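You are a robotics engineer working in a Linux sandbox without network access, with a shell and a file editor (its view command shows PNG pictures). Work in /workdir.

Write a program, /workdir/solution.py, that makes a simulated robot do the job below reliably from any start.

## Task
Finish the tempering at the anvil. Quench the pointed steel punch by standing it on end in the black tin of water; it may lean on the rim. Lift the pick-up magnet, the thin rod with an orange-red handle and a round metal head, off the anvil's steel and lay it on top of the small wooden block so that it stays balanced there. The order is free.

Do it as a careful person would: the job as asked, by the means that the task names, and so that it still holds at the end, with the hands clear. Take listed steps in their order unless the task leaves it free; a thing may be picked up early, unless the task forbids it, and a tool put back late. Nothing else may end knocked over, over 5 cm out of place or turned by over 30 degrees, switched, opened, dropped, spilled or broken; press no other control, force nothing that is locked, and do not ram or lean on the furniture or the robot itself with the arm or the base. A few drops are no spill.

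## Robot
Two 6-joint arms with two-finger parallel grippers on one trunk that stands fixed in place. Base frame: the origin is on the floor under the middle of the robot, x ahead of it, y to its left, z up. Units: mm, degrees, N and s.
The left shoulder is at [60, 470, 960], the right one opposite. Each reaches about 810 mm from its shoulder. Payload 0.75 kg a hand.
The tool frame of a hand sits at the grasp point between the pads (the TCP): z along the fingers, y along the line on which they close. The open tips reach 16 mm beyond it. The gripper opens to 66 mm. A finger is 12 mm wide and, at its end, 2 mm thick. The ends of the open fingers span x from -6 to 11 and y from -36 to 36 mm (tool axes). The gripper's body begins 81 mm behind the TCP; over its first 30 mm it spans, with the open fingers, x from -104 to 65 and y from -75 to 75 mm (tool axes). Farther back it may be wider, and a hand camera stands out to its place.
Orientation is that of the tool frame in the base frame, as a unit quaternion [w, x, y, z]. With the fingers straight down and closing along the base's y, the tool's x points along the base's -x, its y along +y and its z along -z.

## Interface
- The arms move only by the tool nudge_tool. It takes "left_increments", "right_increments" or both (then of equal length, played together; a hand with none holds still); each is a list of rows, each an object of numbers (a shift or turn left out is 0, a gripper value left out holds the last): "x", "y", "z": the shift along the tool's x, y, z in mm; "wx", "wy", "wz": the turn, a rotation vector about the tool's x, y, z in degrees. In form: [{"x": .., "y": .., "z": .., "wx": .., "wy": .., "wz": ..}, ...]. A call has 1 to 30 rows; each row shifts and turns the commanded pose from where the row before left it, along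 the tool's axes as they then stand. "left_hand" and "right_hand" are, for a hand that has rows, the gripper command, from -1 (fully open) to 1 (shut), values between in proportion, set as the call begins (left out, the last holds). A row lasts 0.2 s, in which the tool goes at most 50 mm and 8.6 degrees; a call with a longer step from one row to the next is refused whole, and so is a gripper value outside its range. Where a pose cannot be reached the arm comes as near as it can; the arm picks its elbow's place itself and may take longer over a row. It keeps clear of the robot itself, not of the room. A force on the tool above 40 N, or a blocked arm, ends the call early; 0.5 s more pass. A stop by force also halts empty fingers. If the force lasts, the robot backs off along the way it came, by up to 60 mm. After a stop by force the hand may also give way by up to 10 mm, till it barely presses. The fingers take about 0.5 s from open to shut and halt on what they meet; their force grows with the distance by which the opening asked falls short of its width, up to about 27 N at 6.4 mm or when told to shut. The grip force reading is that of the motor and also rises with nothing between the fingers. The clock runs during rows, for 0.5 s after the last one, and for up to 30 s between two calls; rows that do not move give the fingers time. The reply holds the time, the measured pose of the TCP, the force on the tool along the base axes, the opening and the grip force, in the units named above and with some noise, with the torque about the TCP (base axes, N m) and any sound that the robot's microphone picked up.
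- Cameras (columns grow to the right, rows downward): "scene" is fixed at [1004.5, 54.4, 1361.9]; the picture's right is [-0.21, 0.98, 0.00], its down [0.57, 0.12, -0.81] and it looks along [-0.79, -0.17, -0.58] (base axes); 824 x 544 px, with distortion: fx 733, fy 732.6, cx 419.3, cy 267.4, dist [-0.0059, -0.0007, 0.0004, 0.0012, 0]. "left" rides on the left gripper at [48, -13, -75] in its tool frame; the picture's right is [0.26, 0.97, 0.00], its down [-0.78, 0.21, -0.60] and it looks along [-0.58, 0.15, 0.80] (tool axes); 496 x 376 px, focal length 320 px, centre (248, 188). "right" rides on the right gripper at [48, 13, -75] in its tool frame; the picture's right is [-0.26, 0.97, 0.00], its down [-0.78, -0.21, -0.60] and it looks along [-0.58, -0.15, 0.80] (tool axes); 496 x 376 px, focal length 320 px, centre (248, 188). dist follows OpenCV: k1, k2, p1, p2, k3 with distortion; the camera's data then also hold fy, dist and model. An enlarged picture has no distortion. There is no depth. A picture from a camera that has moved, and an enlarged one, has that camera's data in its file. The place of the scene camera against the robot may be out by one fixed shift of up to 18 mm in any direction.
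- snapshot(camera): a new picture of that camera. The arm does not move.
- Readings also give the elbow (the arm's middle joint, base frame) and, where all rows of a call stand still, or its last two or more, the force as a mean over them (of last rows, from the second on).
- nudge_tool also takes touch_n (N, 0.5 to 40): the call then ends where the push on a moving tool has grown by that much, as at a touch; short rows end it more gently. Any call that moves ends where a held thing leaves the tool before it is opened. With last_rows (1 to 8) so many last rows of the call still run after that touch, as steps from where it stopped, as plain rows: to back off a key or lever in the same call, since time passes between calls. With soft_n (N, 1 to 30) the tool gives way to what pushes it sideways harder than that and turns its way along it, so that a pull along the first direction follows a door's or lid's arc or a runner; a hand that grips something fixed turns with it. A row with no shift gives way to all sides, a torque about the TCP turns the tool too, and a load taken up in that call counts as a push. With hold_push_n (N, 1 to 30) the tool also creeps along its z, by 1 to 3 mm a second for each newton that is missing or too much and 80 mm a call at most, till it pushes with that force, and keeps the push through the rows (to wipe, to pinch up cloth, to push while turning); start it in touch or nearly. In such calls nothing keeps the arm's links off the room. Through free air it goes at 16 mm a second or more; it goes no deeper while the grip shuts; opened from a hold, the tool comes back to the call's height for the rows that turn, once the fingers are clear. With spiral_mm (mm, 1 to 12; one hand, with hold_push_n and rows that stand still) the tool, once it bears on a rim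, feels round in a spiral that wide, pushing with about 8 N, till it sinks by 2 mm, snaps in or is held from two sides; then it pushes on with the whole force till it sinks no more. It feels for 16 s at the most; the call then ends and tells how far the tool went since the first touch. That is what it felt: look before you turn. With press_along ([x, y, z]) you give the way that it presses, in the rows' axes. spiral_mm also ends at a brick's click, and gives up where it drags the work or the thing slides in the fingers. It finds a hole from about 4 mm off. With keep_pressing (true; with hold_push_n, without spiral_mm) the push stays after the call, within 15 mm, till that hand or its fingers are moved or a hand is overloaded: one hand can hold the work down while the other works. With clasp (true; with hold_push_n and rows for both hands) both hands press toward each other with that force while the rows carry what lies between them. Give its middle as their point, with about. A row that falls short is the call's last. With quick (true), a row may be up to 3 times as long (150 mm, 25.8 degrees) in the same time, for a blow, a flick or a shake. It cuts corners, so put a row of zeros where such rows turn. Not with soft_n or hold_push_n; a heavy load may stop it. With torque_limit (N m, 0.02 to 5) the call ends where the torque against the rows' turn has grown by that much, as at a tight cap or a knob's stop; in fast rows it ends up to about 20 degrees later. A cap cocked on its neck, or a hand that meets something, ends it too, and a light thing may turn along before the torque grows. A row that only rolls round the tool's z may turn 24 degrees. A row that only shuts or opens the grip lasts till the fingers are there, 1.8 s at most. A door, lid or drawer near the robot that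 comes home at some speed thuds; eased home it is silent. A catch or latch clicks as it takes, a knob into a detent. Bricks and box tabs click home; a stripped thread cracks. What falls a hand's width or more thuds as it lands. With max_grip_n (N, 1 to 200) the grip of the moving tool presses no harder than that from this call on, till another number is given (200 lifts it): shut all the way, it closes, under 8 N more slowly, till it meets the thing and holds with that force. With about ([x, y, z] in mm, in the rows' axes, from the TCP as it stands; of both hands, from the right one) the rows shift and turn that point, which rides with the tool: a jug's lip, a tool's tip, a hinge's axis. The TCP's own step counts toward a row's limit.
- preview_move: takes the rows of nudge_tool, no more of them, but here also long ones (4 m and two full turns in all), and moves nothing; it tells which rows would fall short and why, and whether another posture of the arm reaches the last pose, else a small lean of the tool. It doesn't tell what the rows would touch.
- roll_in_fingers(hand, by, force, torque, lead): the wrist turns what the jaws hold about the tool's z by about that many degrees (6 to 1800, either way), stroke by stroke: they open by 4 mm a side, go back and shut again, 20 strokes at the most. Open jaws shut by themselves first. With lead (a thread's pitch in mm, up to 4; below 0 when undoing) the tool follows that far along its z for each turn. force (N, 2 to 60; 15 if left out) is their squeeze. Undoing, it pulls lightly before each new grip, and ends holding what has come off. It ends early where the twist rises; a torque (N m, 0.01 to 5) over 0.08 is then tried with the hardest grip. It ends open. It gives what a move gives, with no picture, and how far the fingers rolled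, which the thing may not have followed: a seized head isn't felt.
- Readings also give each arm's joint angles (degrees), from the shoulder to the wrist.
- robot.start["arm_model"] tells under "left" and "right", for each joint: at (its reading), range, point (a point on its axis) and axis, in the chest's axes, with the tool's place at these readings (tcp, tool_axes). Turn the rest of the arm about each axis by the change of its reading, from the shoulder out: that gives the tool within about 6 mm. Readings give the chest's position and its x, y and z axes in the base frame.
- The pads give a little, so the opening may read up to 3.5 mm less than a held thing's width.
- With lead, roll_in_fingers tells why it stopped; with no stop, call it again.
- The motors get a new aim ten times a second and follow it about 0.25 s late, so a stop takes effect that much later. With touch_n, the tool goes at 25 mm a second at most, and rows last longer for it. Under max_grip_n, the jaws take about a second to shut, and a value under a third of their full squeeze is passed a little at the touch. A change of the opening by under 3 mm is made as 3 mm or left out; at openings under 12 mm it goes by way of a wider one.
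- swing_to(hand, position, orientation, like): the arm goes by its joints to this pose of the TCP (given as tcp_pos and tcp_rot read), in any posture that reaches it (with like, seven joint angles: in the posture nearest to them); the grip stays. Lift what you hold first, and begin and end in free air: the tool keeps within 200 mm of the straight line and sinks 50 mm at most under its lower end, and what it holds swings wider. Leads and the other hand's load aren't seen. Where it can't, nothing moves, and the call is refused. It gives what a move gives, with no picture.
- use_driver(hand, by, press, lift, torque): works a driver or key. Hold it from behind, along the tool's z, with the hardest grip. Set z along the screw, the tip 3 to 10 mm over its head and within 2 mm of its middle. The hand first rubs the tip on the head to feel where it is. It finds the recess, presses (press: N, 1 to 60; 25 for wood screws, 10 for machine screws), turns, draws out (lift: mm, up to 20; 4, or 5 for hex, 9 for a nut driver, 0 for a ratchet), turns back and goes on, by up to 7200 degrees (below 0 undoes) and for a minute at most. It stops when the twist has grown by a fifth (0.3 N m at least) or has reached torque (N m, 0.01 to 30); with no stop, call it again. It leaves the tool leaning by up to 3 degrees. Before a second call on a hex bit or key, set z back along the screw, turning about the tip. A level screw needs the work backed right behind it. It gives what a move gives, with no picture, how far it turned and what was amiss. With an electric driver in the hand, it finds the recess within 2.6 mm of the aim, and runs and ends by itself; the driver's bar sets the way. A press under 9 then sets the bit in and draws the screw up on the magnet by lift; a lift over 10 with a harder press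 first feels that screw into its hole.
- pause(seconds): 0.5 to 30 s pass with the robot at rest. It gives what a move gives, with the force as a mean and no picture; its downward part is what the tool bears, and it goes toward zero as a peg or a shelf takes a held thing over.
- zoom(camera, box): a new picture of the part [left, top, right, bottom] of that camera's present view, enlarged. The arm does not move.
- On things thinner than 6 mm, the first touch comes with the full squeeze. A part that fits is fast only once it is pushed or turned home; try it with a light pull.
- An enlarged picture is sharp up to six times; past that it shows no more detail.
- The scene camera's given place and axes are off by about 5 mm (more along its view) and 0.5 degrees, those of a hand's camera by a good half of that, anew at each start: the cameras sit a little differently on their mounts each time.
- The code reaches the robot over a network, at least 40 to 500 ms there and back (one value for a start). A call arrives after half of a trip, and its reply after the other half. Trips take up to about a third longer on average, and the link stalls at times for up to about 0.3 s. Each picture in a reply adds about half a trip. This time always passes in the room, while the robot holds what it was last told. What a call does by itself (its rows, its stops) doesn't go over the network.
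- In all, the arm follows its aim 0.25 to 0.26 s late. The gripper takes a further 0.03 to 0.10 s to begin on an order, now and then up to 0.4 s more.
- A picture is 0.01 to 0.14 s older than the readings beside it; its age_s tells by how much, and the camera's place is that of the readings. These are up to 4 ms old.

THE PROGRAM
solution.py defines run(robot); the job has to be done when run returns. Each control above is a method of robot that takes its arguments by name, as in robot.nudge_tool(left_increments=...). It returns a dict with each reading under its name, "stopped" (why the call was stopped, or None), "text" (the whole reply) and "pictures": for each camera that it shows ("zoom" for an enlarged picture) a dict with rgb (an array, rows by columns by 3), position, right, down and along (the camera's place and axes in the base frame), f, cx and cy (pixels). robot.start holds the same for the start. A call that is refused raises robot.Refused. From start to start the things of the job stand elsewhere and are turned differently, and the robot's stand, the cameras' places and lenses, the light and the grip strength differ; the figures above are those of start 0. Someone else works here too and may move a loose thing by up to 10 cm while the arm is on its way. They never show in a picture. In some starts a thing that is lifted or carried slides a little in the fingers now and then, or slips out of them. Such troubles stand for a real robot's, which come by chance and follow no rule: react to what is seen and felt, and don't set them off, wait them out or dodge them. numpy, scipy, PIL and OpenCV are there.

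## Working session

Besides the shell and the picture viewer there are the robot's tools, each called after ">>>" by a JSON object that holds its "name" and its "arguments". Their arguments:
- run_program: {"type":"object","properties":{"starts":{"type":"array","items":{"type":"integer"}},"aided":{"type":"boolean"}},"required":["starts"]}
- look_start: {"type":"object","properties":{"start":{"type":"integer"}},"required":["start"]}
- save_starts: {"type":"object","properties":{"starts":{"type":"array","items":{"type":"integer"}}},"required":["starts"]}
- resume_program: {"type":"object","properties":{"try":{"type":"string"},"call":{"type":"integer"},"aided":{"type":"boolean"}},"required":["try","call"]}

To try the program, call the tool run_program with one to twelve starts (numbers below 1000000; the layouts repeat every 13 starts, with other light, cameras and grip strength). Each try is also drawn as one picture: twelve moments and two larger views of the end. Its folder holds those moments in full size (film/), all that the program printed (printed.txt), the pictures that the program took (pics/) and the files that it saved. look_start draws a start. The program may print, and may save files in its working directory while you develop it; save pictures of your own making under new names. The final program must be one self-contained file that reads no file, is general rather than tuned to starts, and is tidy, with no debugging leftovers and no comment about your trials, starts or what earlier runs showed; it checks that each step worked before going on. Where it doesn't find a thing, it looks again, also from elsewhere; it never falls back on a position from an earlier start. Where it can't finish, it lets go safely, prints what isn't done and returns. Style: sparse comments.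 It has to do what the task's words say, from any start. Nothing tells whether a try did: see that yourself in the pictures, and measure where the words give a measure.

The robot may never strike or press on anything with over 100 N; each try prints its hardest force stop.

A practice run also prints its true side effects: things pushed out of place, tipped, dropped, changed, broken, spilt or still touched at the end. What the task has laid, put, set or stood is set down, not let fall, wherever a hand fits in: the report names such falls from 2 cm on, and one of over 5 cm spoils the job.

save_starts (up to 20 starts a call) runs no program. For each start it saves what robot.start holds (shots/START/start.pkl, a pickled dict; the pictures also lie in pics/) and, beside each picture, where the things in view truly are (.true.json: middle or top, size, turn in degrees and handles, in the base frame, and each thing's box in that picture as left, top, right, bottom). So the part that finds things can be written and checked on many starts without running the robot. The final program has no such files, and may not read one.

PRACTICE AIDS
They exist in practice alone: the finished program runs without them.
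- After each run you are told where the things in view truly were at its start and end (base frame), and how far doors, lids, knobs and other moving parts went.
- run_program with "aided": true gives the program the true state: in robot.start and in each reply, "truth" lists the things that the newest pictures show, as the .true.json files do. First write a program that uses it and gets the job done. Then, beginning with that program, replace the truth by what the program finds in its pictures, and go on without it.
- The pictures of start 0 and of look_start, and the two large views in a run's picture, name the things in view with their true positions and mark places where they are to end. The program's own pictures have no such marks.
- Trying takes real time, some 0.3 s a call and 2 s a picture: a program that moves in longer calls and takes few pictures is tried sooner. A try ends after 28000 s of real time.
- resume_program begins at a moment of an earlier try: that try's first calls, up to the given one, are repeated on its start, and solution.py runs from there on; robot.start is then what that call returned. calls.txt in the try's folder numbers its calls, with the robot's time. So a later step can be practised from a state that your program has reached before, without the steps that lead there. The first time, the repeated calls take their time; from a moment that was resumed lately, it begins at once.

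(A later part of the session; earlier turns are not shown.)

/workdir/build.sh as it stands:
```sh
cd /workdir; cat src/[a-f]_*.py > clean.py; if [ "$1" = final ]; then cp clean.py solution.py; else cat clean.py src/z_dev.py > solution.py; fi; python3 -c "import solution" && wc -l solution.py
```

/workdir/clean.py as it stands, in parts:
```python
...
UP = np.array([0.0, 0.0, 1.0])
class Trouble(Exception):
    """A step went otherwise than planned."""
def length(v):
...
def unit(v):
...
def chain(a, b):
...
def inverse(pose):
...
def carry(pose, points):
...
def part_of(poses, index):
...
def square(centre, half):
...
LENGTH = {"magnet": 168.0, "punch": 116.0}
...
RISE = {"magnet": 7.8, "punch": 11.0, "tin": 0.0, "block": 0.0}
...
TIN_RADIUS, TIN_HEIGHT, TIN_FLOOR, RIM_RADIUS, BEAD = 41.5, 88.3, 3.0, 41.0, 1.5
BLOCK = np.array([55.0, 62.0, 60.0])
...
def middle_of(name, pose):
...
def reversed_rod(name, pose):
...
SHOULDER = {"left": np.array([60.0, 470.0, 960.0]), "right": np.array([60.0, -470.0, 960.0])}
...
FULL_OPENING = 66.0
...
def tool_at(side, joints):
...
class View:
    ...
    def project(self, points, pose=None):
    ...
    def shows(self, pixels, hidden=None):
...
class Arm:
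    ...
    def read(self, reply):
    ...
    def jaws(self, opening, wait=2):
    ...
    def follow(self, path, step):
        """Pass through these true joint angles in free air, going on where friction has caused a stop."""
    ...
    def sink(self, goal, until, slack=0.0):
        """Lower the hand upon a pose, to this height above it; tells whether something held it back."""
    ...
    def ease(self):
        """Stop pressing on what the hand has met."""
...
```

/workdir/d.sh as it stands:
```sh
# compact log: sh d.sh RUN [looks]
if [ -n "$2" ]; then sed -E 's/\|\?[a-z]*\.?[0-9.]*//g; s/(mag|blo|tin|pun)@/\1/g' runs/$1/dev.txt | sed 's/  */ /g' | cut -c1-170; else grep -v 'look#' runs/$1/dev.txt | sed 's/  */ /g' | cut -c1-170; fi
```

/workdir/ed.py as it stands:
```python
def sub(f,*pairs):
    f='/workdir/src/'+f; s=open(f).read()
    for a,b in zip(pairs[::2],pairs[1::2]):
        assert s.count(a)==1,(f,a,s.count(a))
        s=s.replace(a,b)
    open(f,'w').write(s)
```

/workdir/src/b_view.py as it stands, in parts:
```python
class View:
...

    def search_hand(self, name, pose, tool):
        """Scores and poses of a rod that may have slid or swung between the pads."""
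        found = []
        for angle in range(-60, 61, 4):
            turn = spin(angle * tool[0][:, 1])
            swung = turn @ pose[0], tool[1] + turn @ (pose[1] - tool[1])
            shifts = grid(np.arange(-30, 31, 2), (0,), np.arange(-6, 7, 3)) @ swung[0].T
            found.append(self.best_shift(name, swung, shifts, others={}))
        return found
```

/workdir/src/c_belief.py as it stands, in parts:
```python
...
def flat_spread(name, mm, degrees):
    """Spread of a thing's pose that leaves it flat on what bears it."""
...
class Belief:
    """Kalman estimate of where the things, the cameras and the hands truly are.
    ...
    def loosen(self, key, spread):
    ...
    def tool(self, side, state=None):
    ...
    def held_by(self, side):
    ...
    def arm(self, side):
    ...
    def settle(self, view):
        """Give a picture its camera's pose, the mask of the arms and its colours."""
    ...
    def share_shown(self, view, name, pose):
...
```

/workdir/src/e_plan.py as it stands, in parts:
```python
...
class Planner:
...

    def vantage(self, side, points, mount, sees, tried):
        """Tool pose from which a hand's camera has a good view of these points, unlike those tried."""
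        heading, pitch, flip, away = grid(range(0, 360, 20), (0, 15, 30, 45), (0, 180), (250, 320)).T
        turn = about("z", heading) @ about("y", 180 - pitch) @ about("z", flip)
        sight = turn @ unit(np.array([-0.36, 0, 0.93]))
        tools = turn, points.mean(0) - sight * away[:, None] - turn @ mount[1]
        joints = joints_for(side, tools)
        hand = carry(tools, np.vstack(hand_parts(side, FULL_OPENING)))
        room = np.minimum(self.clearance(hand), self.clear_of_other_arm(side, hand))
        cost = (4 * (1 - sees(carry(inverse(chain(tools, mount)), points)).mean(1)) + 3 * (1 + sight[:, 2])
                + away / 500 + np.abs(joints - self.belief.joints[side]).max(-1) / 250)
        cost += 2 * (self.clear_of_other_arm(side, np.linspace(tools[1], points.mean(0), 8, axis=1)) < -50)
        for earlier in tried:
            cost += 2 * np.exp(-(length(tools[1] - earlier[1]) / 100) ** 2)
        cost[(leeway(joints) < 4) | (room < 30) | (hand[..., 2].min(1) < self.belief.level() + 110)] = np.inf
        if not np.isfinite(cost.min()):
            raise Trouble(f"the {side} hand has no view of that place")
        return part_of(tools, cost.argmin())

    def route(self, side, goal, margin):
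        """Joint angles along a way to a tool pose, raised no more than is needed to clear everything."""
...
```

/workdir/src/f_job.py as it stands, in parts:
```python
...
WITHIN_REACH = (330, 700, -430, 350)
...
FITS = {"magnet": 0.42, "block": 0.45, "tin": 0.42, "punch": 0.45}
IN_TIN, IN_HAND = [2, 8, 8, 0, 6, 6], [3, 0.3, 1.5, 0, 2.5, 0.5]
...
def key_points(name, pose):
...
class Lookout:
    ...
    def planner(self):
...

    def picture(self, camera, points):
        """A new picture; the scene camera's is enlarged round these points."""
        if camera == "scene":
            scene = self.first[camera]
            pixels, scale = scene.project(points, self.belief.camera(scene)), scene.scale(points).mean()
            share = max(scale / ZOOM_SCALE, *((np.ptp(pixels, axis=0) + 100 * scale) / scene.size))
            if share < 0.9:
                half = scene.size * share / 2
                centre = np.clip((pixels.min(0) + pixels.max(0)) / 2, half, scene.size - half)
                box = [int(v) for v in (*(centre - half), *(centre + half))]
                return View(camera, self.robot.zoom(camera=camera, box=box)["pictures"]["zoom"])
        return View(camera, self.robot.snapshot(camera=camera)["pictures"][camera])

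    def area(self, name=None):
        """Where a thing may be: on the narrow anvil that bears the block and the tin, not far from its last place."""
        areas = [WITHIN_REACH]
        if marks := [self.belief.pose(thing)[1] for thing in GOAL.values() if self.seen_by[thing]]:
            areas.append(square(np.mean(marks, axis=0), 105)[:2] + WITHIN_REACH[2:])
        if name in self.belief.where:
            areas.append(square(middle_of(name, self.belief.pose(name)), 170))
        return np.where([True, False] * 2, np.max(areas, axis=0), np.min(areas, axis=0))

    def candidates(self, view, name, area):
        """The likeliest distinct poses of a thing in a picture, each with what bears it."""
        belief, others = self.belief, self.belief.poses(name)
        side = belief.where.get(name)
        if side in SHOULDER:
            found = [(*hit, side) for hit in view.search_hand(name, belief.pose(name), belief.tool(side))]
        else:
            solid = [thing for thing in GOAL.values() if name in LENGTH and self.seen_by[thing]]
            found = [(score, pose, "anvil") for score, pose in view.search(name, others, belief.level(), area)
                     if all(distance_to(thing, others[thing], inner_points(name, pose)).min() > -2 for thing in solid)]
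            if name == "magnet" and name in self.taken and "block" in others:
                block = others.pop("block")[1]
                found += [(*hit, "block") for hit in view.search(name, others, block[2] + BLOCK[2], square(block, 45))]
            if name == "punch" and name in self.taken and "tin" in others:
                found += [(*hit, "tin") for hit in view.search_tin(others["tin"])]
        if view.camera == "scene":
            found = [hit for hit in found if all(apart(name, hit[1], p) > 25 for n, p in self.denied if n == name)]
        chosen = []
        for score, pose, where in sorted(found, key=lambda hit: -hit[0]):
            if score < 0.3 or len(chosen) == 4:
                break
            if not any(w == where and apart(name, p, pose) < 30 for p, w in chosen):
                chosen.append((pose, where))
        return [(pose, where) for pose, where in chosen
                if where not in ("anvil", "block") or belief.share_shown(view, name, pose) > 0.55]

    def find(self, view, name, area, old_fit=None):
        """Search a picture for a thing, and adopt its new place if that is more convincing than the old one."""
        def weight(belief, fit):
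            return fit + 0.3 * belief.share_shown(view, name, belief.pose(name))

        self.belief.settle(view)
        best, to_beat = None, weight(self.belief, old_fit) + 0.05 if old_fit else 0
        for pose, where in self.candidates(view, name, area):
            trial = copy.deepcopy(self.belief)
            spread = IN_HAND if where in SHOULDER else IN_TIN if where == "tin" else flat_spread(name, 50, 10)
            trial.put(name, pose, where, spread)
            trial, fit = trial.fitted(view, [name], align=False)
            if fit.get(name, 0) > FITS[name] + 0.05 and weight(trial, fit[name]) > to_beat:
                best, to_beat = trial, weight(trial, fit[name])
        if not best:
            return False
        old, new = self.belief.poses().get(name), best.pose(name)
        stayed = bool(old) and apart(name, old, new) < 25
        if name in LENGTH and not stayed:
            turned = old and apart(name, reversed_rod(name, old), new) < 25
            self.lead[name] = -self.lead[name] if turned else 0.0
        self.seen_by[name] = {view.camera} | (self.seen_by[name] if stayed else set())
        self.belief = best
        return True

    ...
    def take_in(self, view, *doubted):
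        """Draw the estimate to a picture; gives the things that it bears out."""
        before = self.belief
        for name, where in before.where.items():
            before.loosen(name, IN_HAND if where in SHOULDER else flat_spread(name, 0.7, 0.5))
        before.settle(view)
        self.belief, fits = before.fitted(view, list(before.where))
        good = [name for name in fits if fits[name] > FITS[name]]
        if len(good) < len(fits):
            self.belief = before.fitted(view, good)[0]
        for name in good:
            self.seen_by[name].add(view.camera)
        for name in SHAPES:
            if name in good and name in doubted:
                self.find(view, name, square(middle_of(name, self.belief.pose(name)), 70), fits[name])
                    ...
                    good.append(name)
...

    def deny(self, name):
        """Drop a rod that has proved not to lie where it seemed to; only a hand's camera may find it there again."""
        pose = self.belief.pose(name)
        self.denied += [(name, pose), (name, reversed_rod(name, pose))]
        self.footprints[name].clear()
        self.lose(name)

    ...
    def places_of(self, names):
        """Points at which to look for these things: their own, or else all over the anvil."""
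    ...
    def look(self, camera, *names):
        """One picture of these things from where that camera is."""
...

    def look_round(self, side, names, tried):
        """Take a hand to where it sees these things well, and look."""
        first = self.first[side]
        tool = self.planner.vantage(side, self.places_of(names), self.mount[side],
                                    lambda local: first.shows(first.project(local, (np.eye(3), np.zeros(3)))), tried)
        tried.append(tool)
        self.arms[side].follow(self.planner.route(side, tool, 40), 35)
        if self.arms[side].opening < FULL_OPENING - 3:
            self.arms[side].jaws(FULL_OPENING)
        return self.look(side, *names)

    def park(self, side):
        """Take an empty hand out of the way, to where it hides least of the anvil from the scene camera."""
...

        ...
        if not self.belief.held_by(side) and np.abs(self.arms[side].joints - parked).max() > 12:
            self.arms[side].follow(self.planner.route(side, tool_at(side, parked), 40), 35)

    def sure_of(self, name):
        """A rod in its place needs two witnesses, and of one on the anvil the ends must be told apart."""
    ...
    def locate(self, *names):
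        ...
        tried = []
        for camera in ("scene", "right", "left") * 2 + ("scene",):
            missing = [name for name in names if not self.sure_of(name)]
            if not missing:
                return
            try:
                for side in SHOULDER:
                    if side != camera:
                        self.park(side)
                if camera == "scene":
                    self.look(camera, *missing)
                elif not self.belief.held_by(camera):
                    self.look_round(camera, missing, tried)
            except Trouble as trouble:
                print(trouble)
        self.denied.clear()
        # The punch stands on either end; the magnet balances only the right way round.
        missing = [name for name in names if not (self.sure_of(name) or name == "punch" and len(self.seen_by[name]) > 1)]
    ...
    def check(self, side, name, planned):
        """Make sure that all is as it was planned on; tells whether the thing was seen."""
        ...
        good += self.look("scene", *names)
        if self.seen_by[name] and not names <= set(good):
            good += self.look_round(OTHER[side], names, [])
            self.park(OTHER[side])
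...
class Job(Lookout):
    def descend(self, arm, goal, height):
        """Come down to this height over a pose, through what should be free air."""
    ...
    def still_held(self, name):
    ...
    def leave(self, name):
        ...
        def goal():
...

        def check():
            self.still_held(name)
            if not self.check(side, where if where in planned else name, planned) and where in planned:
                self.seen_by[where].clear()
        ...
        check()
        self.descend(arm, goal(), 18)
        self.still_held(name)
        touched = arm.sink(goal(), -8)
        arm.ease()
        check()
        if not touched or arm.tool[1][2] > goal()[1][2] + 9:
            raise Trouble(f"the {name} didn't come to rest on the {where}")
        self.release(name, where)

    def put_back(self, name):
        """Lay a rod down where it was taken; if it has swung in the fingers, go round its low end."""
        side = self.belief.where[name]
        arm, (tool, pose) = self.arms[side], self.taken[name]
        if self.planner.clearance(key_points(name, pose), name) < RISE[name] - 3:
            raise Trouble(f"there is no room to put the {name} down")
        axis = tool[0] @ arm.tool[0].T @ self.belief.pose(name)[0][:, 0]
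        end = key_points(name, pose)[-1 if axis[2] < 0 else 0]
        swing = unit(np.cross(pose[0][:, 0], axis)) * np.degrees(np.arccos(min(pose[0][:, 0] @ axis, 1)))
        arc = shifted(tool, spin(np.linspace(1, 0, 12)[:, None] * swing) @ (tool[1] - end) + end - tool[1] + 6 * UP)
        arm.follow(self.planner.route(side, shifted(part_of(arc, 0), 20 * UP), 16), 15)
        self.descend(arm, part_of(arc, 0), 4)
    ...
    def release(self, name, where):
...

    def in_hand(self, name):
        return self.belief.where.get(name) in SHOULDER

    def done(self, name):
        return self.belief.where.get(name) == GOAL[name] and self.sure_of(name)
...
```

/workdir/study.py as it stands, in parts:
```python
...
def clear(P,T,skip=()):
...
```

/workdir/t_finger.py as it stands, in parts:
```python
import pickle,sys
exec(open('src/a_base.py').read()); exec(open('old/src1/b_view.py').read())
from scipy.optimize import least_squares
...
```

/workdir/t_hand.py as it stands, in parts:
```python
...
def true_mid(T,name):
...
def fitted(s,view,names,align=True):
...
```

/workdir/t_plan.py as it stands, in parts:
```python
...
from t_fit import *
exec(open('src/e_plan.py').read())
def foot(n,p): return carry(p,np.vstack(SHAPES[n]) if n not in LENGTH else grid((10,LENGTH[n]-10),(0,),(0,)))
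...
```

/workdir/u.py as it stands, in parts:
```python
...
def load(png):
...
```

```bash
cd /workdir && cat > t_slide.py <<'E'
import sys,pickle,glob
exec(open('t_hand.py').read().split("V='-v'")[0])
for d in sorted(sum([glob.glob(f'runs/{p}*') for p in sys.argv[1:]],[])):
    try: log=pickle.load(open(d+'/log.pkl','rb')); views=pickle.load(open(d+'/views.pkl','rb'))
    except Exception: continue
    pics=[r for n,kw,r in log if r['pictures']]; seq={}; prev={}
    fixed={n:next(t for r in pics if (t:=true_mid(r.get('truth'),n)) is not None) for n in('tin','block')}
    segs=[]
    for k,cam,pose,P,st in views:
        b=Belief(); b.__dict__.update(st); T={t['name']:t for t in pics[k-1].get('truth') or []}
        for name,key in(('magnet','magnet handle'),('punch','stout centre punch')):
            w=b.where.get(name)
            if w in SHOULDER:
                if prev.get(name)!=w: seq[name]=[]; segs.append((name,seq[name]))
                if key in T and 'axis' in T[key]:
                    ax=unit(np.array(T[key]['axis'])); ax=ax*np.sign(ax@P[name][0][:,0]); tool=b.tool(w)
                    off=np.mean([P[n][1]-fixed[n] for n in fixed if n in P],0)*[1,1,0]
                    seq[name].append(((tool[1]-off-T[key]['centre'])@ax+(60.5 if name=='magnet' else 58),np.degrees(np.arcsin(ax@tool[0][:,2]))))
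            prev[name]=w
    for name,q in segs:
        if q and (np.ptp(np.array(q)[:,0])>5 or name=='magnet' and np.ptp(np.array(q)[:,1])>5): print(d[5:],name,' '.join('%.0f/%.0f'%x for x in q[:12]))
E
python3 t_slide.py 01[2-7]; python3 - <<'E'
import pickle
log=pickle.load(open('/workdir/runs/017_start127/log.pkl','rb'))
for t in log[0][2]['truth']: print(t)
E
```

```text
014_start102 magnet 96/12 96/13 96/13 95/15 95/15 95/15 95/15 94/22 94/22
017_start103 magnet 69/18 64/27 65/27 63/27 64/27 63/27 63/27
017_start129 magnet 83/18 82/18 82/18 83/18 83/18 82/18 82/18 83/18 83/18 83/18 82/18 84/18
{'name': 'stout centre punch', 'centre': [445.0, 30.0, 731.0], 'size': [116.0, 22.0, 22.0], 'yaw': 90.0, 'tilt': 0, 'foot_top_z': [720.0, 742.0]}
{'name': 'old tin', 'centre': [482.0, 184.0, 764.0], 'size': [84.0, 84.0, 88.0], 'yaw': 134.0, 'tilt': 0, 'foot_top_z': [720.0, 808.0]}
{'name': 'pick-up magnet', 'centre': [498.0, 39.0, 728.0], 'size': [17.0, 17.0, 95.0], 'yaw': 6.0, 'tilt': 90, 'foot_top_z': [717.0, 739.0]}
{'name': 'timber block', 'centre': [534.0, -172.0, 750.0], 'size': [55.0, 62.0, 60.0], 'yaw': -13.0, 'tilt': 0, 'foot_top_z': [720.0, 780.0]}
{'name': 'magnet handle', 'centre': [505.0, -17.0, 728.0], 'handles': [[505.0, -19.0, 728.0]], 'moves': 'slides', 'axis': [-0.13, 0.99, 0.0], 'now': 85.0, 'shut_open': [0.0, 85.0]}
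{'name': 'magnet inner tube', 'centre': [502.0, 11.0, 728.0], 'moves': 'slides', 'axis': [-0.13, 0.99, 0.0], 'now': 74.0, 'shut_open': [0.0, 74.0]}
{'name': 'gas forge plug', 'centre': [512.0, -455.0, 930.0], 'size': [36.0, 40.0, 43.0], 'yaw': 90.0, 'tilt': 90, 'foot_top_z': [910.0, 950.0]}
```

```bash
cd /workdir && cp -r src src_bak5 && python3 - <<'E'
from ed import sub
sub('f_job.py', """        before = self.belief
        for name, where in before.where.items():
            before.loosen(name, IN_HAND if where in SHOULDER else flat_spread(name, 0.7, 0.5))
        before.settle(view)
        self.belief, fits = before.fitted(view, list(before.where))
        good = [name for name in fits if fits[name] > FITS[name]]
        if len(good) < len(fits):
            self.belief = before.fitted(view, good)[0]
        for name in good:
""", """        for name in self.belief.where:
            self.belief.loosen(name, IN_HAND if self.in_hand(name) else flat_spread(name, 0.7, 0.5))
        self.belief.settle(view)
        fits, good = {}, []
        for held in (False, True):
            before = self.belief
            self.belief, fit = before.fitted(view, [name for name in before.where if self.in_hand(name) == held])
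            borne_out = [name for name in fit if fit[name] > FITS[name]]
            if len(borne_out) < len(fit):
                self.belief = before.fitted(view, borne_out)[0]
            fits, good = fits | fit, good + borne_out
        for name in good:
""")
sub('f_job.py', """    def in_hand(self, name):
        return self.belief.where.get(name) in SHOULDER

""", "")
sub('f_job.py', """    def picture(self, camera, points):""", """    def in_hand(self, name):
        return self.belief.where.get(name) in SHOULDER

    def picture(self, camera, points):""")
sub('f_job.py', """            found = [(*hit, side) for hit in view.search_hand(name, belief.pose(name), belief.tool(side))]
""", """            # A hand's own camera looks along the rod, and can hardly tell how far it has slid.
            slide = 6 if view.camera == side else 40
            found = [(*hit, side) for hit in view.search_hand(name, belief.pose(name), belief.tool(side), slide)]
""")
sub('f_job.py', """            return fit + 0.3 * belief.share_shown(view, name, belief.pose(name))
""", """            return fit if self.in_hand(name) else fit + 0.3 * belief.share_shown(view, name, belief.pose(name))
""")
sub('f_job.py', """            trial, fit = trial.fitted(view, [name], align=False)
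            if fit.get""", """            trial, fit = trial.fitted(view, [name], align=where in SHOULDER)
            if fit.get""")
sub('b_view.py', """    def search_hand(self, name, pose, tool):""", """    def search_hand(self, name, pose, tool, slide):""")
sub('b_view.py', """np.arange(-30, 31, 2), (0,), np.arange(-6, 7, 3))""", """range(-slide, slide + 1, 2), (0,), (-3, 0, 3))""")
E
sh build.sh; time python3 t_hand.py 017 > v/hand_new.txt; cat v/hand_new.txt
```

```text
1494 solution.py
017_start103 mag: h2 h3 s3 h5 s3 h5 s4
017_start103 pun: h2 h0 s0 h3 s1
017_start103 pun: h4 h5 s3 h2 s2!
017_start112 mag: h4 h2 s1 h2 s1
017_start112 pun: h2 h4 s7 h6 s7 h7 s3
017_start112 pun: h4 h3 h3 s3 h2 s2!
017_start113 mag: h3 h4 s3! h4 s3!
017_start113 pun: h4 h0 h2 h2 s2 h2 s3!
017_start125 mag: h3 h4 s4 h3 s2
017_start125 pun: h4 h2 s1 h2 s2
017_start125 pun: h1 h2 s1 h7 s7!
017_start126 mag: h1 h3 s2 h3 s2 h2 s2
017_start126 pun: h2 h1 h2 s4 h3 s3!
017_start127 mag: h3 h7 s4 h4 s5 h4 s4 h5 s5 h5 s5 h5 s6 h6 s6 h4 s4 h5 s5 h4 s4 h3 s4 h3 s4
017_start127 pun: h2 h2 s1 h2 s3
017_start127 pun: h3 h8 s6! r11 h4 s4!
017_start128 mag: h3 h4 s4! h4 s4!
017_start128 pun: h1 h3 s2 h3 s2
017_start128 pun: h1 h2 s2 h2 s2!
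017_start129 mag: h2 h1 h1 h2 s2 h3 s3 h3 s2 h3 s3 h2 s2 h4 s3 h3 s2 h2 s3 h3 s2 h2 s2 h4 s3 h4 s2 h3 s3 h4 s2 h3 s3 h2 s2 h4 s3 h4 s2 h3 s2 h4 s2 h2 s3 h3 s2
017_start129 pun: h1 h4 s0 h2 s1
017_start129 pun: h1 h2 s2 h3 s3!
017_start130 mag: h3 h5 s3 h3 s3
017_start130 pun: h2 h2 s2! h2 s2!
017_start130 pun: h1 h4 s4 h5 s4!
017_start131 mag: h2 h2 s4 h4 s5
017_start131 pun: h1 h3 s3 h2 s7 h4 s1 h3 s2 h2 s2
017_start131 pun: h1 h4 s4! r3 h2 s2!
real	1m26.243s
user	2m37.028s
sys	0m2.645s
```

```bash
cd /workdir && time python3 t_hand.py -o 014 015 016 > v/hand_new2.txt; awk '{m=0; for(i=3;i<=NF;i++){ if($i=="was")break; x=$i; gsub(/[^0-9]/,"",x); if(x+0>m)m=x+0}; if(m>=7) print}' v/hand_new2.txt | cut -c1-220; wc -l v/hand_new2.txt
```

```text
014_start102 mag: h4 h4 s4! h8 s8! h7 s8! h7 s8!   was 4 4 4 11 11 9 10 8 9
014_start20 pun: h8 h5 h5 h5 s6 h6 s6 h6 s6!   was 17 17 17 7 7 9 8 7 7
014_start8 mag: h5 h8 s6 h3 s3   was 5 4 5 3 2
014_start8 pun: h9 h11 s9 h8 s8   was 9 11 9 8 8
015_start112 pun: h7 h7 s7 h6 s6!   was 7 7 7 6 6
015_start115 mag: h3 h5 s6 h7 s8   was 3 5 6 4 6
015_start116 mag: h75! h76! s76! h77! s77!   was 75 76 76 77 77
83 v/hand_new2.txt
real	2m49.303s
user	5m16.528s
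sys	0m3.657s
```

```bash
cd /workdir && sh d.sh 017_start125 looks | tail -22; echo; sh d.sh 017_start128 looks | tail -22
```

```text
 166 look#30 scene blo.81 mag.81 tin.58 pun.67 => bloa[2,-7,0] magb[4,-9,0] tina[3,-9,1] puna[3,-9,0] lead 1.97 1.27
 172 sink 20 False at [ 0.7 -1.8 21. ] rot 0.3 Fmax 17
 175 sink 2.5 False at [0.3 0.6 2.1] rot 0.3 Fmax 16
 178 shut 22.2
 180 look#31 left pun.90 => bloa[2,-7,0] magb[4,-9,0] tina[3,-9,1] punl[2,-7,0] lead 1.97 1.27
 180 place punch tin [442. 148. 784.] h=30 lean 12
 190 look#32 left blo.62 mag.62 pun.83 => bloa[2,-7,0] magb[4,-9,0] tina[3,-9,1] punl[2,-7,1] lead 1.97 1.27
 190 look#33 scene mag.64 tin.58 pun.69 => bloa[2,-7,0] magb[4,-9,0] tina[4,-9,1] punl[2,-7,0] lead 1.97 1.27
 198 sink 18 False at [ 0.4 -0.2 18.2] rot 0.2 Fmax 24
 202 sink -8 True at [-0.5 -2.3 4.5] rot 0.7 Fmax 12
 203 look#34 left blo.68 tin.53 pun.64 => bloa[3,-8,0] magb[5,-9,1] tina[3,-8,1] punl[0,-10,0] lead 1.97 1.27
 203 look#35 scene mag.68 tin.56 => bloa[3,-8,0] magb[4,-9,1] tina[3,-9,1] punl[0,-10,0] lead 1.97 1.27
 203 TROUBLE the punch has moved
 203 place punch tin [446. 146. 785.] h=50 lean 6
 212 STOPPED stopped in row 26 (left hand): the held thing left the tool; the commanded pose is now the measured one [array([35., 69.])]
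 212 TROUBLE the left arm was stopped
 216 look#36 scene blo.80 mag.83 tin.28|blo.80 mag.83 => bloa[2,-8,1] magb[5,-9,1] tina[4,-9,0] punt[4,-12,5] lead 1.97 0.00
 223 look#37 right blo.75 tin.46 pun.22|blo.73 tin.52 => bloa[2,-8,1] magb[5,-9,1] tina[4,-8,0] punt[-2,-9,3] lead 1.97 0.00
 230 look#38 scene blo.81 mag.84 tin.62 pun.54 => bloa[2,-7,1] magb[5,-9,1] tina[3,-8,0] punt[8,-8,0] lead 1.97 0.00
 230 look#39 scene blo.80 mag.84 tin.60 pun.56 => bloa[2,-7,1] magb[4,-9,1] tina[3,-8,0] punt[8,-8,0] lead 1.97 0.00
 230 look#40 scene mag.66 tin.58 pun.59 => bloa[2,-7,1] magb[4,-9,1] tina[3,-8,0] punt[7,-8,0] lead 1.97 0.00
 230 calls 115 cpu 69

 198 look#33 left pun.75 => bloa[5,-4,0] magb[3,-7,0] tina[6,-4,1] puna[6,-4,0] lead 1.06 0.69
 198 look#34 scene tin.61 pun.73 => bloa[5,-4,0] magb[3,-7,0] tina[6,-5,1] puna[6,-4,0] lead 1.06 0.69
 205 sink 32 False at [-1.8 -0.6 31.5] rot 0.1 Fmax 23
 205 look#35 left pun.81 => bloa[4,-4,0] magb[3,-7,0] tina[6,-5,1] puna[5,-4,0] lead 1.06 0.69
 205 look#36 scene tin.62 pun.70 => bloa[4,-4,0] magb[3,-7,0] tina[6,-5,1] puna[5,-4,0] lead 1.06 0.69
 211 sink 20 False at [-0.1 -0.2 19.8] rot 0.3 Fmax 25
 213 sink 2.5 False at [-0.6 -0.3 1.3] rot 0.2 Fmax 24
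 216 shut 21.4
 220 look#37 left pun.90 => bloa[4,-4,0] magb[3,-7,0] tina[6,-5,1] punl[5,-4,-1] lead 1.06 0.69
 220 place punch tin [506. 45. 785.] h=120 lean 12
 232 look#38 left blo.79 pun.82 => bloa[4,-5,0] magb[3,-7,0] tina[6,-5,1] punl[6,-4,0] lead 1.06 0.69
 232 look#39 scene tin.60 pun.81 => bloa[3,-5,0] magb[3,-7,0] tina[6,-5,2] punl[5,-3,1] lead 1.06 0.69
 240 sink 18 False at [-0.9 -0.1 17.7] rot 0.3 Fmax 15
 244 sink -8 True at [ 0.5 -1.4 0. ] rot 0.4 Fmax 8
 246 look#40 left tin.61 pun.81 => bloa[3,-5,1] magb[3,-6,0] tina[5,-4,1] punl[5,-4,1] lead 1.06 0.69
 246 look#41 scene tin.57 => bloa[3,-5,1] magb[3,-6,0] tina[5,-4,1] punl[5,-5,1] lead 1.06 0.69
 254 look#42 left blo.61 pun.77 => bloa[3,-5,1] magb[3,-6,0] tina[5,-4,1] punt[4,-5,2] lead 1.06 0.69
 254 look#43 scene tin.60 pun.70 => bloa[3,-5,1] magb[3,-6,0] tina[5,-5,1] punt[5,-6,1] lead 1.06 0.69
 261 look#44 scene blo.82 mag.76 tin.64 pun.52 => bloa[4,-3,1] magb[3,-6,0] tina[6,-5,1] punt[6,-4,1] lead 1.06 0.69
 261 look#45 scene blo.83 mag.76 => bloa[4,-3,1] magb[3,-6,0] tina[6,-5,1] punt[6,-4,1] lead 1.06 0.69
 261 look#46 scene tin.61 pun.68 => bloa[4,-3,1] magb[3,-6,0] tina[6,-5,1] punt[6,-4,1] lead 1.06 0.69
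 261 calls 129 cpu 76
```

```bash
cd /workdir && sh d.sh 017_start128 looks | head -32 | cut -c1-150; grep 'look#[1-4] ' runs/017_start128/dev.txt | cut -c1-260; python3 ov.py 017_start128 1 2 4 5
```

```text
 0 look#1 scene => bloa[2,5,0] maga[3,5,0] tina[2,10,0] puna[132,369,0] lead 0.25 0.05
 9 look#2 scene blo.81 mag.71 tin.61 pun.52 => bloa[3,2,0] maga[4,1,0] tina[3,4,0] puna[133,362,0] lead 0.42 0.02
 9 look#3 scene blo.94 mag.71 tin.65 => bloa[4,1,0] maga[4,0,0] tina[3,3,0] puna[133,360,0] lead 0.65 0.02
 9 look#4 scene tin.55 pun.44|tin.56 => bloa[4,-1,0] maga[4,-2,0] tina[4,1,0] puna[133,357,0] lead 0.65 0.02
 9 look#5 scene tin.57 pun.44|tin.57 => bloa[4,-1,0] maga[4,-3,0] tina[3,0,0] puna[133,355,0] lead 0.65 0.02
 22 look#6 left pun.21| => bloa[4,-1,0] maga[4,-3,0] tina[3,0,0] puna[133,355,0] lead 0.65 0.02
 28 look#7 scene tin.57 pun.44|tin.57 => bloa[4,-1,0] maga[4,-3,0] tina[3,-1,1] puna[133,355,0] lead 0.65 0.02
 36 look#8 left tin.67 pun.10|tin.66 => bloa[7,-4,0] maga[7,-6,0] tina[7,-3,1] puna[136,352,0] lead 0.65 0.02
 43 look#9 scene tin.57 pun.44|tin.57 => bloa[6,-4,0] maga[7,-6,0] tina[6,-4,1] puna[136,352,0] lead 0.65 0.02
 43 grip magnet right s=95 a=12 r=-0 flip=True lee 8
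 52 look#10 right blo.80 mag.81 => bloa[6,-3,0] maga[6,-5,0] tina[6,-3,1] puna[4,-10,0] lead 0.84 0.00
 52 look#11 scene blo.93 mag.98 => bloa[6,-3,0] maga[6,-5,0] tina[6,-2,1] puna[5,-10,0] lead 0.94 0.00
 61 sink 32 False at [-2. 0.9 31.3] rot 0.4 Fmax 28
 61 look#12 right mag.81 pun.56 => bloa[6,-3,0] maga[6,-6,0] tina[6,-3,1] puna[4,-11,0] lead 1.06 0.00
 61 look#13 scene blo.94 pun.56 => bloa[6,-3,0] maga[6,-6,0] tina[5,-3,1] puna[5,-12,0] lead 1.06 0.00
 66 sink 20 False at [-0.4 1.2 19.9] rot 0.2 Fmax 7
 72 sink -1.0 True at [ 2.5 3. -0.8] rot 1.1 Fmax 24
 74 shut 14.0
 77 look#14 right mag.69 pun.60 => bloa[5,-4,0] magr[5,-7,-3] tina[5,-4,1] puna[4,-13,0] lead 1.06 0.00
 77 place magnet block [ 497. -304. 788.] h=70 lean 90
 86 look#15 right blo.93 mag.79 => bloa[5,-3,0] magr[2,-5,-3] tina[5,-2,1] puna[4,-11,0] lead 1.06 0.00
 86 look#16 scene pun.67 => bloa[5,-3,0] magr[2,-5,-3] tina[5,-2,1] puna[4,-12,0] lead 1.06 0.00
 90 sink 18 False at [-0.2 0.2 20. ] rot 0.1 Fmax 20
 96 sink -8 True at [ 2.7 1.8 -3.1] rot 1.1 Fmax 17
 98 look#17 right blo.90 mag.76 => bloa[3,-3,0] magr[2,-5,-3] tina[5,-2,1] puna[4,-12,0] lead 1.06 0.00
 98 look#18 scene => bloa[3,-3,0] magr[2,-5,-3] tina[5,-2,1] puna[4,-12,0] lead 1.06 0.00
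 105 look#19 right blo.90 mag.81 => bloa[5,-3,0] magb[4,-5,0] tina[5,-2,1] puna[4,-11,0] lead 1.06 0.00
 105 look#20 scene blo.68 mag.82 => bloa[5,-3,0] magb[3,-6,0] tina[5,-3,1] puna[5,-12,0] lead 1.06 0.00
 112 look#21 scene tin.59 pun.62 => bloa[5,-4,0] magb[3,-7,0] tina[6,-4,1] puna[5,-4,0] lead 1.06 0.28
 112 grip punch right s=56 a=6 r=0 flip=False lee 14
 125 look#22 right tin.64 pun.54 => bloa[5,-4,0] magb[3,-7,0] tina[6,-4,1] puna[5,-3,0] lead 1.06 0.28
 125 look#23 scene tin.65 pun.69 => bloa[5,-4,0] magb[3,-7,0] tina[6,-4,1] puna[5,-3,0] lead 1.06 0.28
    0 look#1 scene |?ablo.75|?ablo.43|?ablo.39|?ablo.31|?amag.68|?amag.62|?amag.51|?amag.44|?atin.50|?atin.19|?atin.18|?atin.17|?apun.45|?apun.50|?apun.45|?apun.55|?amag.68|?amag.62|?apun.56|?apun.55 => blo@a[2,5,0] mag@a[3,5,0] tin@a[2,10,0] pun@a[132,369,0] 
    9 look#2 scene blo.81 mag.71 tin.61 pun.52|?ablo.81|?ablo.26|?amag.71|?amag.59|?amag.45|?amag.53|?atin.63|?atin.19|?atin.17|?apun.43|?apun.44|?apun.52|?apun.50|?amag.71|?amag.59|?apun.52|?apun.51 => blo@a[3,2,0] mag@a[4,1,0] tin@a[3,4,0] pun@a[133,362,0] l
    9 look#3 scene blo.94 mag.71 tin.65|?amag.72|?amag.54|?amag.32|?amag.18|?amag.72|?amag.55 => blo@a[4,1,0] mag@a[4,0,0] tin@a[3,3,0] pun@a[133,360,0] lead 0.65 0.02
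    9 look#4 scene tin.55 pun.44|tin.56|?apun.43|?apun.43|?apun.45|?apun.43 => blo@a[4,-1,0] mag@a[4,-2,0] tin@a[4,1,0] pun@a[133,357,0] lead 0.65 0.02
```

View /workdir/v/ov.png

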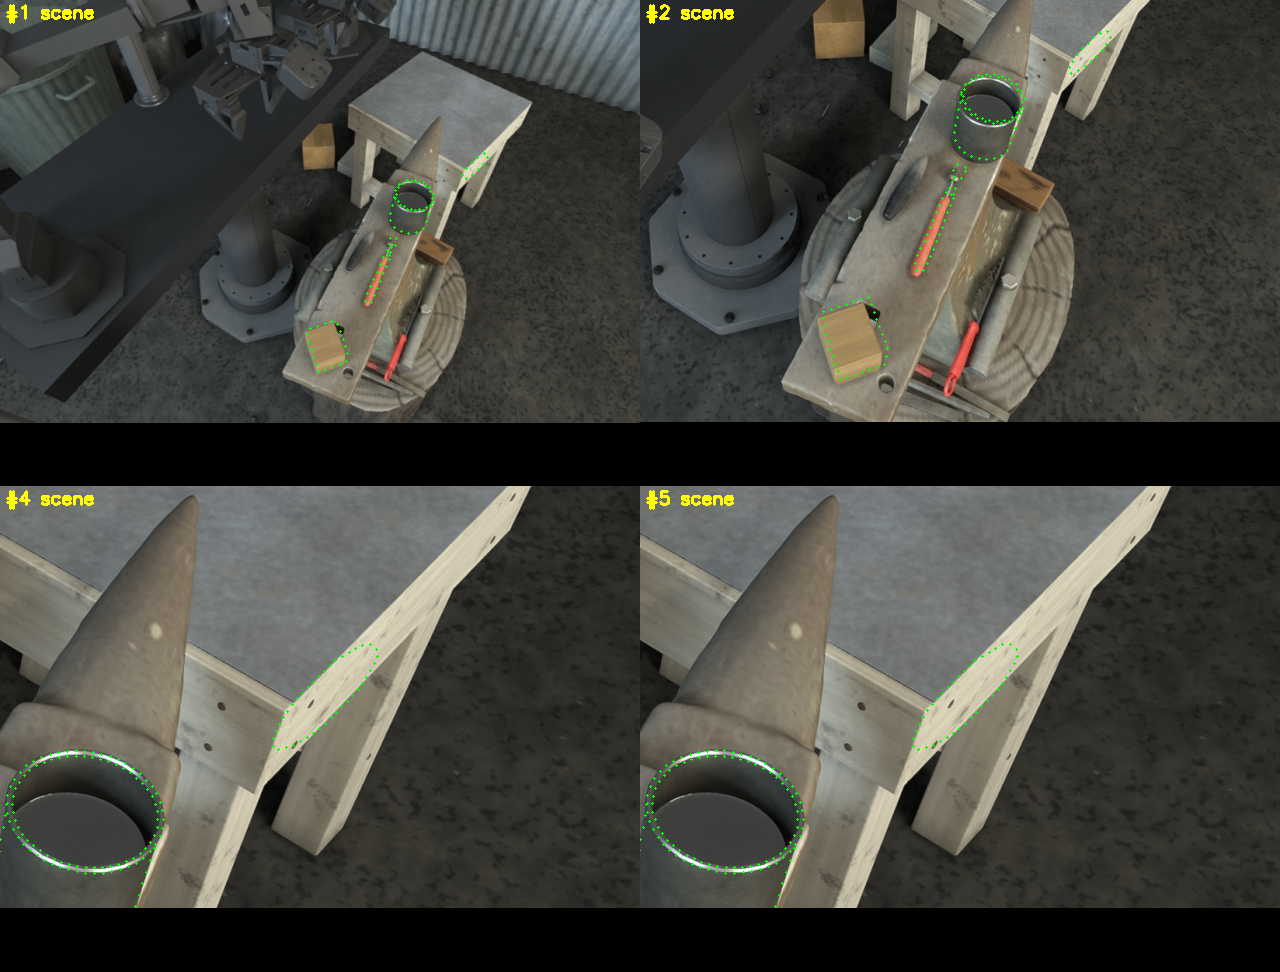

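```bash
cd /workdir && python3 - <<'E'
from ed import sub
sub('f_job.py', """            areas.append(square(np.mean(marks, axis=0), 105)[:2] + WITHIN_REACH[2:])
""", """            ends = sorted(mark[1] for mark in marks)
            beyond = 150 if name in LENGTH and len(marks) > 1 else np.inf
            areas.append(square(np.mean(marks, axis=0), 105)[:2] + (ends[0] - beyond, ends[-1] + beyond))
""")
sub('f_job.py', """    def look_round(self, side, names, tried):
        \"\"\"Take a hand to where it sees these things well, and look.\"\"\"
        first = self.first[side]
        tool = self.planner.vantage(side, self.places_of(names), self.mount[side],
                                    lambda local: first.shows(first.project(local, (np.eye(3), np.zeros(3)))), tried)
        tried.append(tool)
        self.arms[side].follow(self.planner.route(side, tool, 40), 35)
        if self.arms[side].opening < FULL_OPENING - 3:
            self.arms[side].jaws(FULL_OPENING)
        return self.look(side, *names)
""", """    def look_round(self, side, names, tried):
        \"\"\"Take an empty hand to where it sees these things well, if there is such a place, and look.\"\"\"
        try:
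            tried.append(self.planner.vantage(side, self.places_of(names), self.mount[side], self.first[side], tried))
            path = self.planner.route(side, tried[-1], 40)
        except Trouble:
            return []
        self.arms[side].follow(path, 35)
        if self.arms[side].opening < FULL_OPENING - 3:
            self.arms[side].jaws(FULL_OPENING)
        return self.look(side, *names)
""")
sub('e_plan.py', "def vantage(self, side, points, mount, sees, tried):", "def vantage(self, side, points, mount, view, tried):")
sub('e_plan.py', """        cost = (4 * (1 - sees(carry(inverse(chain(tools, mount)), points)).mean(1)) + 3 * (1 + sight[:, 2])
""", """        cost = (4 * (1 - view.shows(view.project(points, chain(tools, mount))).mean(1)) + 3 * (1 + sight[:, 2])
""")
sub('f_job.py', """        for camera in ("scene", "right", "left") * 2 + ("scene",):
            missing = [name for name in names if not self.sure_of(name)]
            if not missing:
                return
            try:
                for side in SHOULDER:
                    if side != camera:
                        self.park(side)
                if camera == "scene":
                    self.look(camera, *missing)
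                elif not self.belief.held_by(camera):
                    self.look_round(camera, missing, tried)
            except Trouble as trouble:
                print(trouble)
        self.denied.clear()
""", """        for count, camera in enumerate(("scene", "right", "left") * 2 + ("scene",)):
            missing = [name for name in names if not self.sure_of(name)]
            if not missing:
                return
            for side in SHOULDER:
                if side != camera:
                    self.park(side)
            if camera == "scene":
                for name in missing:
                    if count and name in self.belief.where and not self.seen_by[name]:
                        self.deny(name)
                self.look(camera, *missing)
            elif not self.belief.held_by(camera):
                self.look_round(camera, missing, tried)
        self.denied.clear()
""")
sub('f_job.py', """        \"\"\"Drop a rod that has proved not to lie where it seemed to; only a hand's camera may find it there again.\"\"\"
        pose = self.belief.pose(name)
        self.denied += [(name, pose), (name, reversed_rod(name, pose))]
""", """        \"\"\"Drop a thing that has proved not to be where it seemed to; only a hand's camera may find it there again.\"\"\"
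        pose = self.belief.pose(name)
        self.denied += [(name, pose), (name, reversed_rod(name, pose))] if name in LENGTH else [(name, pose)]
""")
sub('f_job.py', """        if self.seen_by[name] and not names <= set(good):
""", """        if self.seen_by[name] and not all(thing in good and self.seen_by[thing] for thing in names):
""")
sub('f_job.py', """        touched = arm.sink(goal(), -8)
        arm.ease()
        check()
        if not touched or arm.tool[1][2] > goal()[1][2] + 9:
            raise Trouble(f"the {name} didn't come to rest on the {where}")
        self.release(name, where)
""", """        touched = arm.sink(goal(), -8)
        arm.ease()
        check({})
        if not (touched and self.rests(name, where, pose)):
            raise Trouble(f"the {name} didn't come to rest on the {where}")
        self.release(name, where)

    def rests(self, name, where, planned):
        \"\"\"Whether a held rod, as it now seems to be, may be let go.\"\"\"
        pose = self.belief.pose(name)
        if where == "tin":
            point = key_points(name, pose)[-1] - self.belief.pose(where)[1]
            return length(point[:2]) < RIM_RADIUS + 4 and point[2] < TIN_FLOOR + 10
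        if where == "block":
            miss = middle_of(name, pose) - self.belief.pose(where)[1] - UP * (BLOCK[2] + RISE[name])
            return self.seen_by[name] and length(miss[:2]) < 11 and miss[2] < 10
        return length(middle_of(name, pose) - middle_of(name, planned)) < 15
""")
sub('f_job.py', """        def check():
            self.still_held(name)
            if not self.check(side, where if where in planned else name, planned) and where in planned:""", """        def check(poses):
            self.still_held(name)
            if not self.check(side, where if where in planned else name, poses) and where in planned:""")
sub('f_job.py', """        check()
        self.descend(arm, goal(), 18)""", """        check(planned)
        self.descend(arm, goal(), 18)""")
E
sh build.sh; cat t_first.py | head -30
```

```text
1508 solution.py
import sys,pickle,time
exec(open('clean.py').read())
from u import truth
class R: Refused=KeyError
def tm(T,name):
    if name == 'magnet': return np.array(T['magnet handle']['centre']) + 37.5 * unit(np.array(T['magnet handle']['axis']))
    return np.array(T[{'tin':'old tin','block':'timber block','punch':'stout centre punch'}[name]]['centre'])
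for i in map(int,sys.argv[1:]):
    r=R(); r.start=pickle.load(open(f'shots/{i}/start.pkl','rb')); j=Job(r); T=truth(i)
    for side in SHOULDER: j.belief=j.belief.fitted(j.first[side],[side])[0]
    j.take_in(j.first['scene']); out=''
    for n in SHAPES:
        if n not in j.belief.where: out+=f' {n}:none'; continue
        if n=='magnet' and 'magnet handle' not in T: out+=' (mag hidden)'; continue
        d=length((middle_of(n,j.belief.pose(n))-tm(T,n))[:2])
        if d>32: out+=f' {n}:BAD{d:.0f}'
    if out: print(i,i%13,out,flush=True)
```

```bash
cd /workdir && python3 - <<'E'
from ed import sub
sub('f_job.py', """    def look_round(self, side, names, tried):
        \"\"\"Take an empty hand to where it sees these things well, if there is such a place, and look.\"\"\"
        try:
            tried.append(self.planner.vantage(side, self.places_of(names), self.mount[side], self.first[side], tried))
            path = self.planner.route(side, tried[-1], 40)
        except Trouble:
            return []
        self.arms[side].follow(path, 35)
""", """    def travel(self, side, tool):
        \"\"\"Take an empty hand to a tool pose; tells whether there was a free way.\"\"\"
        try:
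            path = self.planner.route(side, tool, 40)
        except Trouble:
            return False
        self.arms[side].follow(path, 35)
        return True

    def look_round(self, side, names, tried):
        \"\"\"Take an empty hand to where it sees these things well, if there is such a place, and look.\"\"\"
        tool = self.planner.vantage(side, self.places_of(names), self.mount[side], self.first[side], tried)
        tried += [tool] if tool else []
        if not (tool and self.travel(side, tool)):
            return []
""")
sub('f_job.py', """            self.arms[side].follow(self.planner.route(side, tool_at(side, parked), 40), 35)
""", """            self.travel(side, tool_at(side, parked))
""")
sub('e_plan.py', """        if not np.isfinite(cost.min()):
            raise Trouble(f"the {side} hand has no view of that place")
        return part_of(tools, cost.argmin())
""", """        return part_of(tools, cost.argmin()) if np.isfinite(cost.min()) else None
""")
E
sh build.sh; (python3 t_first.py $(seq 0 26) > v/f1.txt &  python3 t_first.py $(seq 27 52) > v/f2.txt; wait); cat v/f1.txt v/f2.txt
```

```text
1513 solution.py
14 1  punch:none
48 9  (mag hidden)
```

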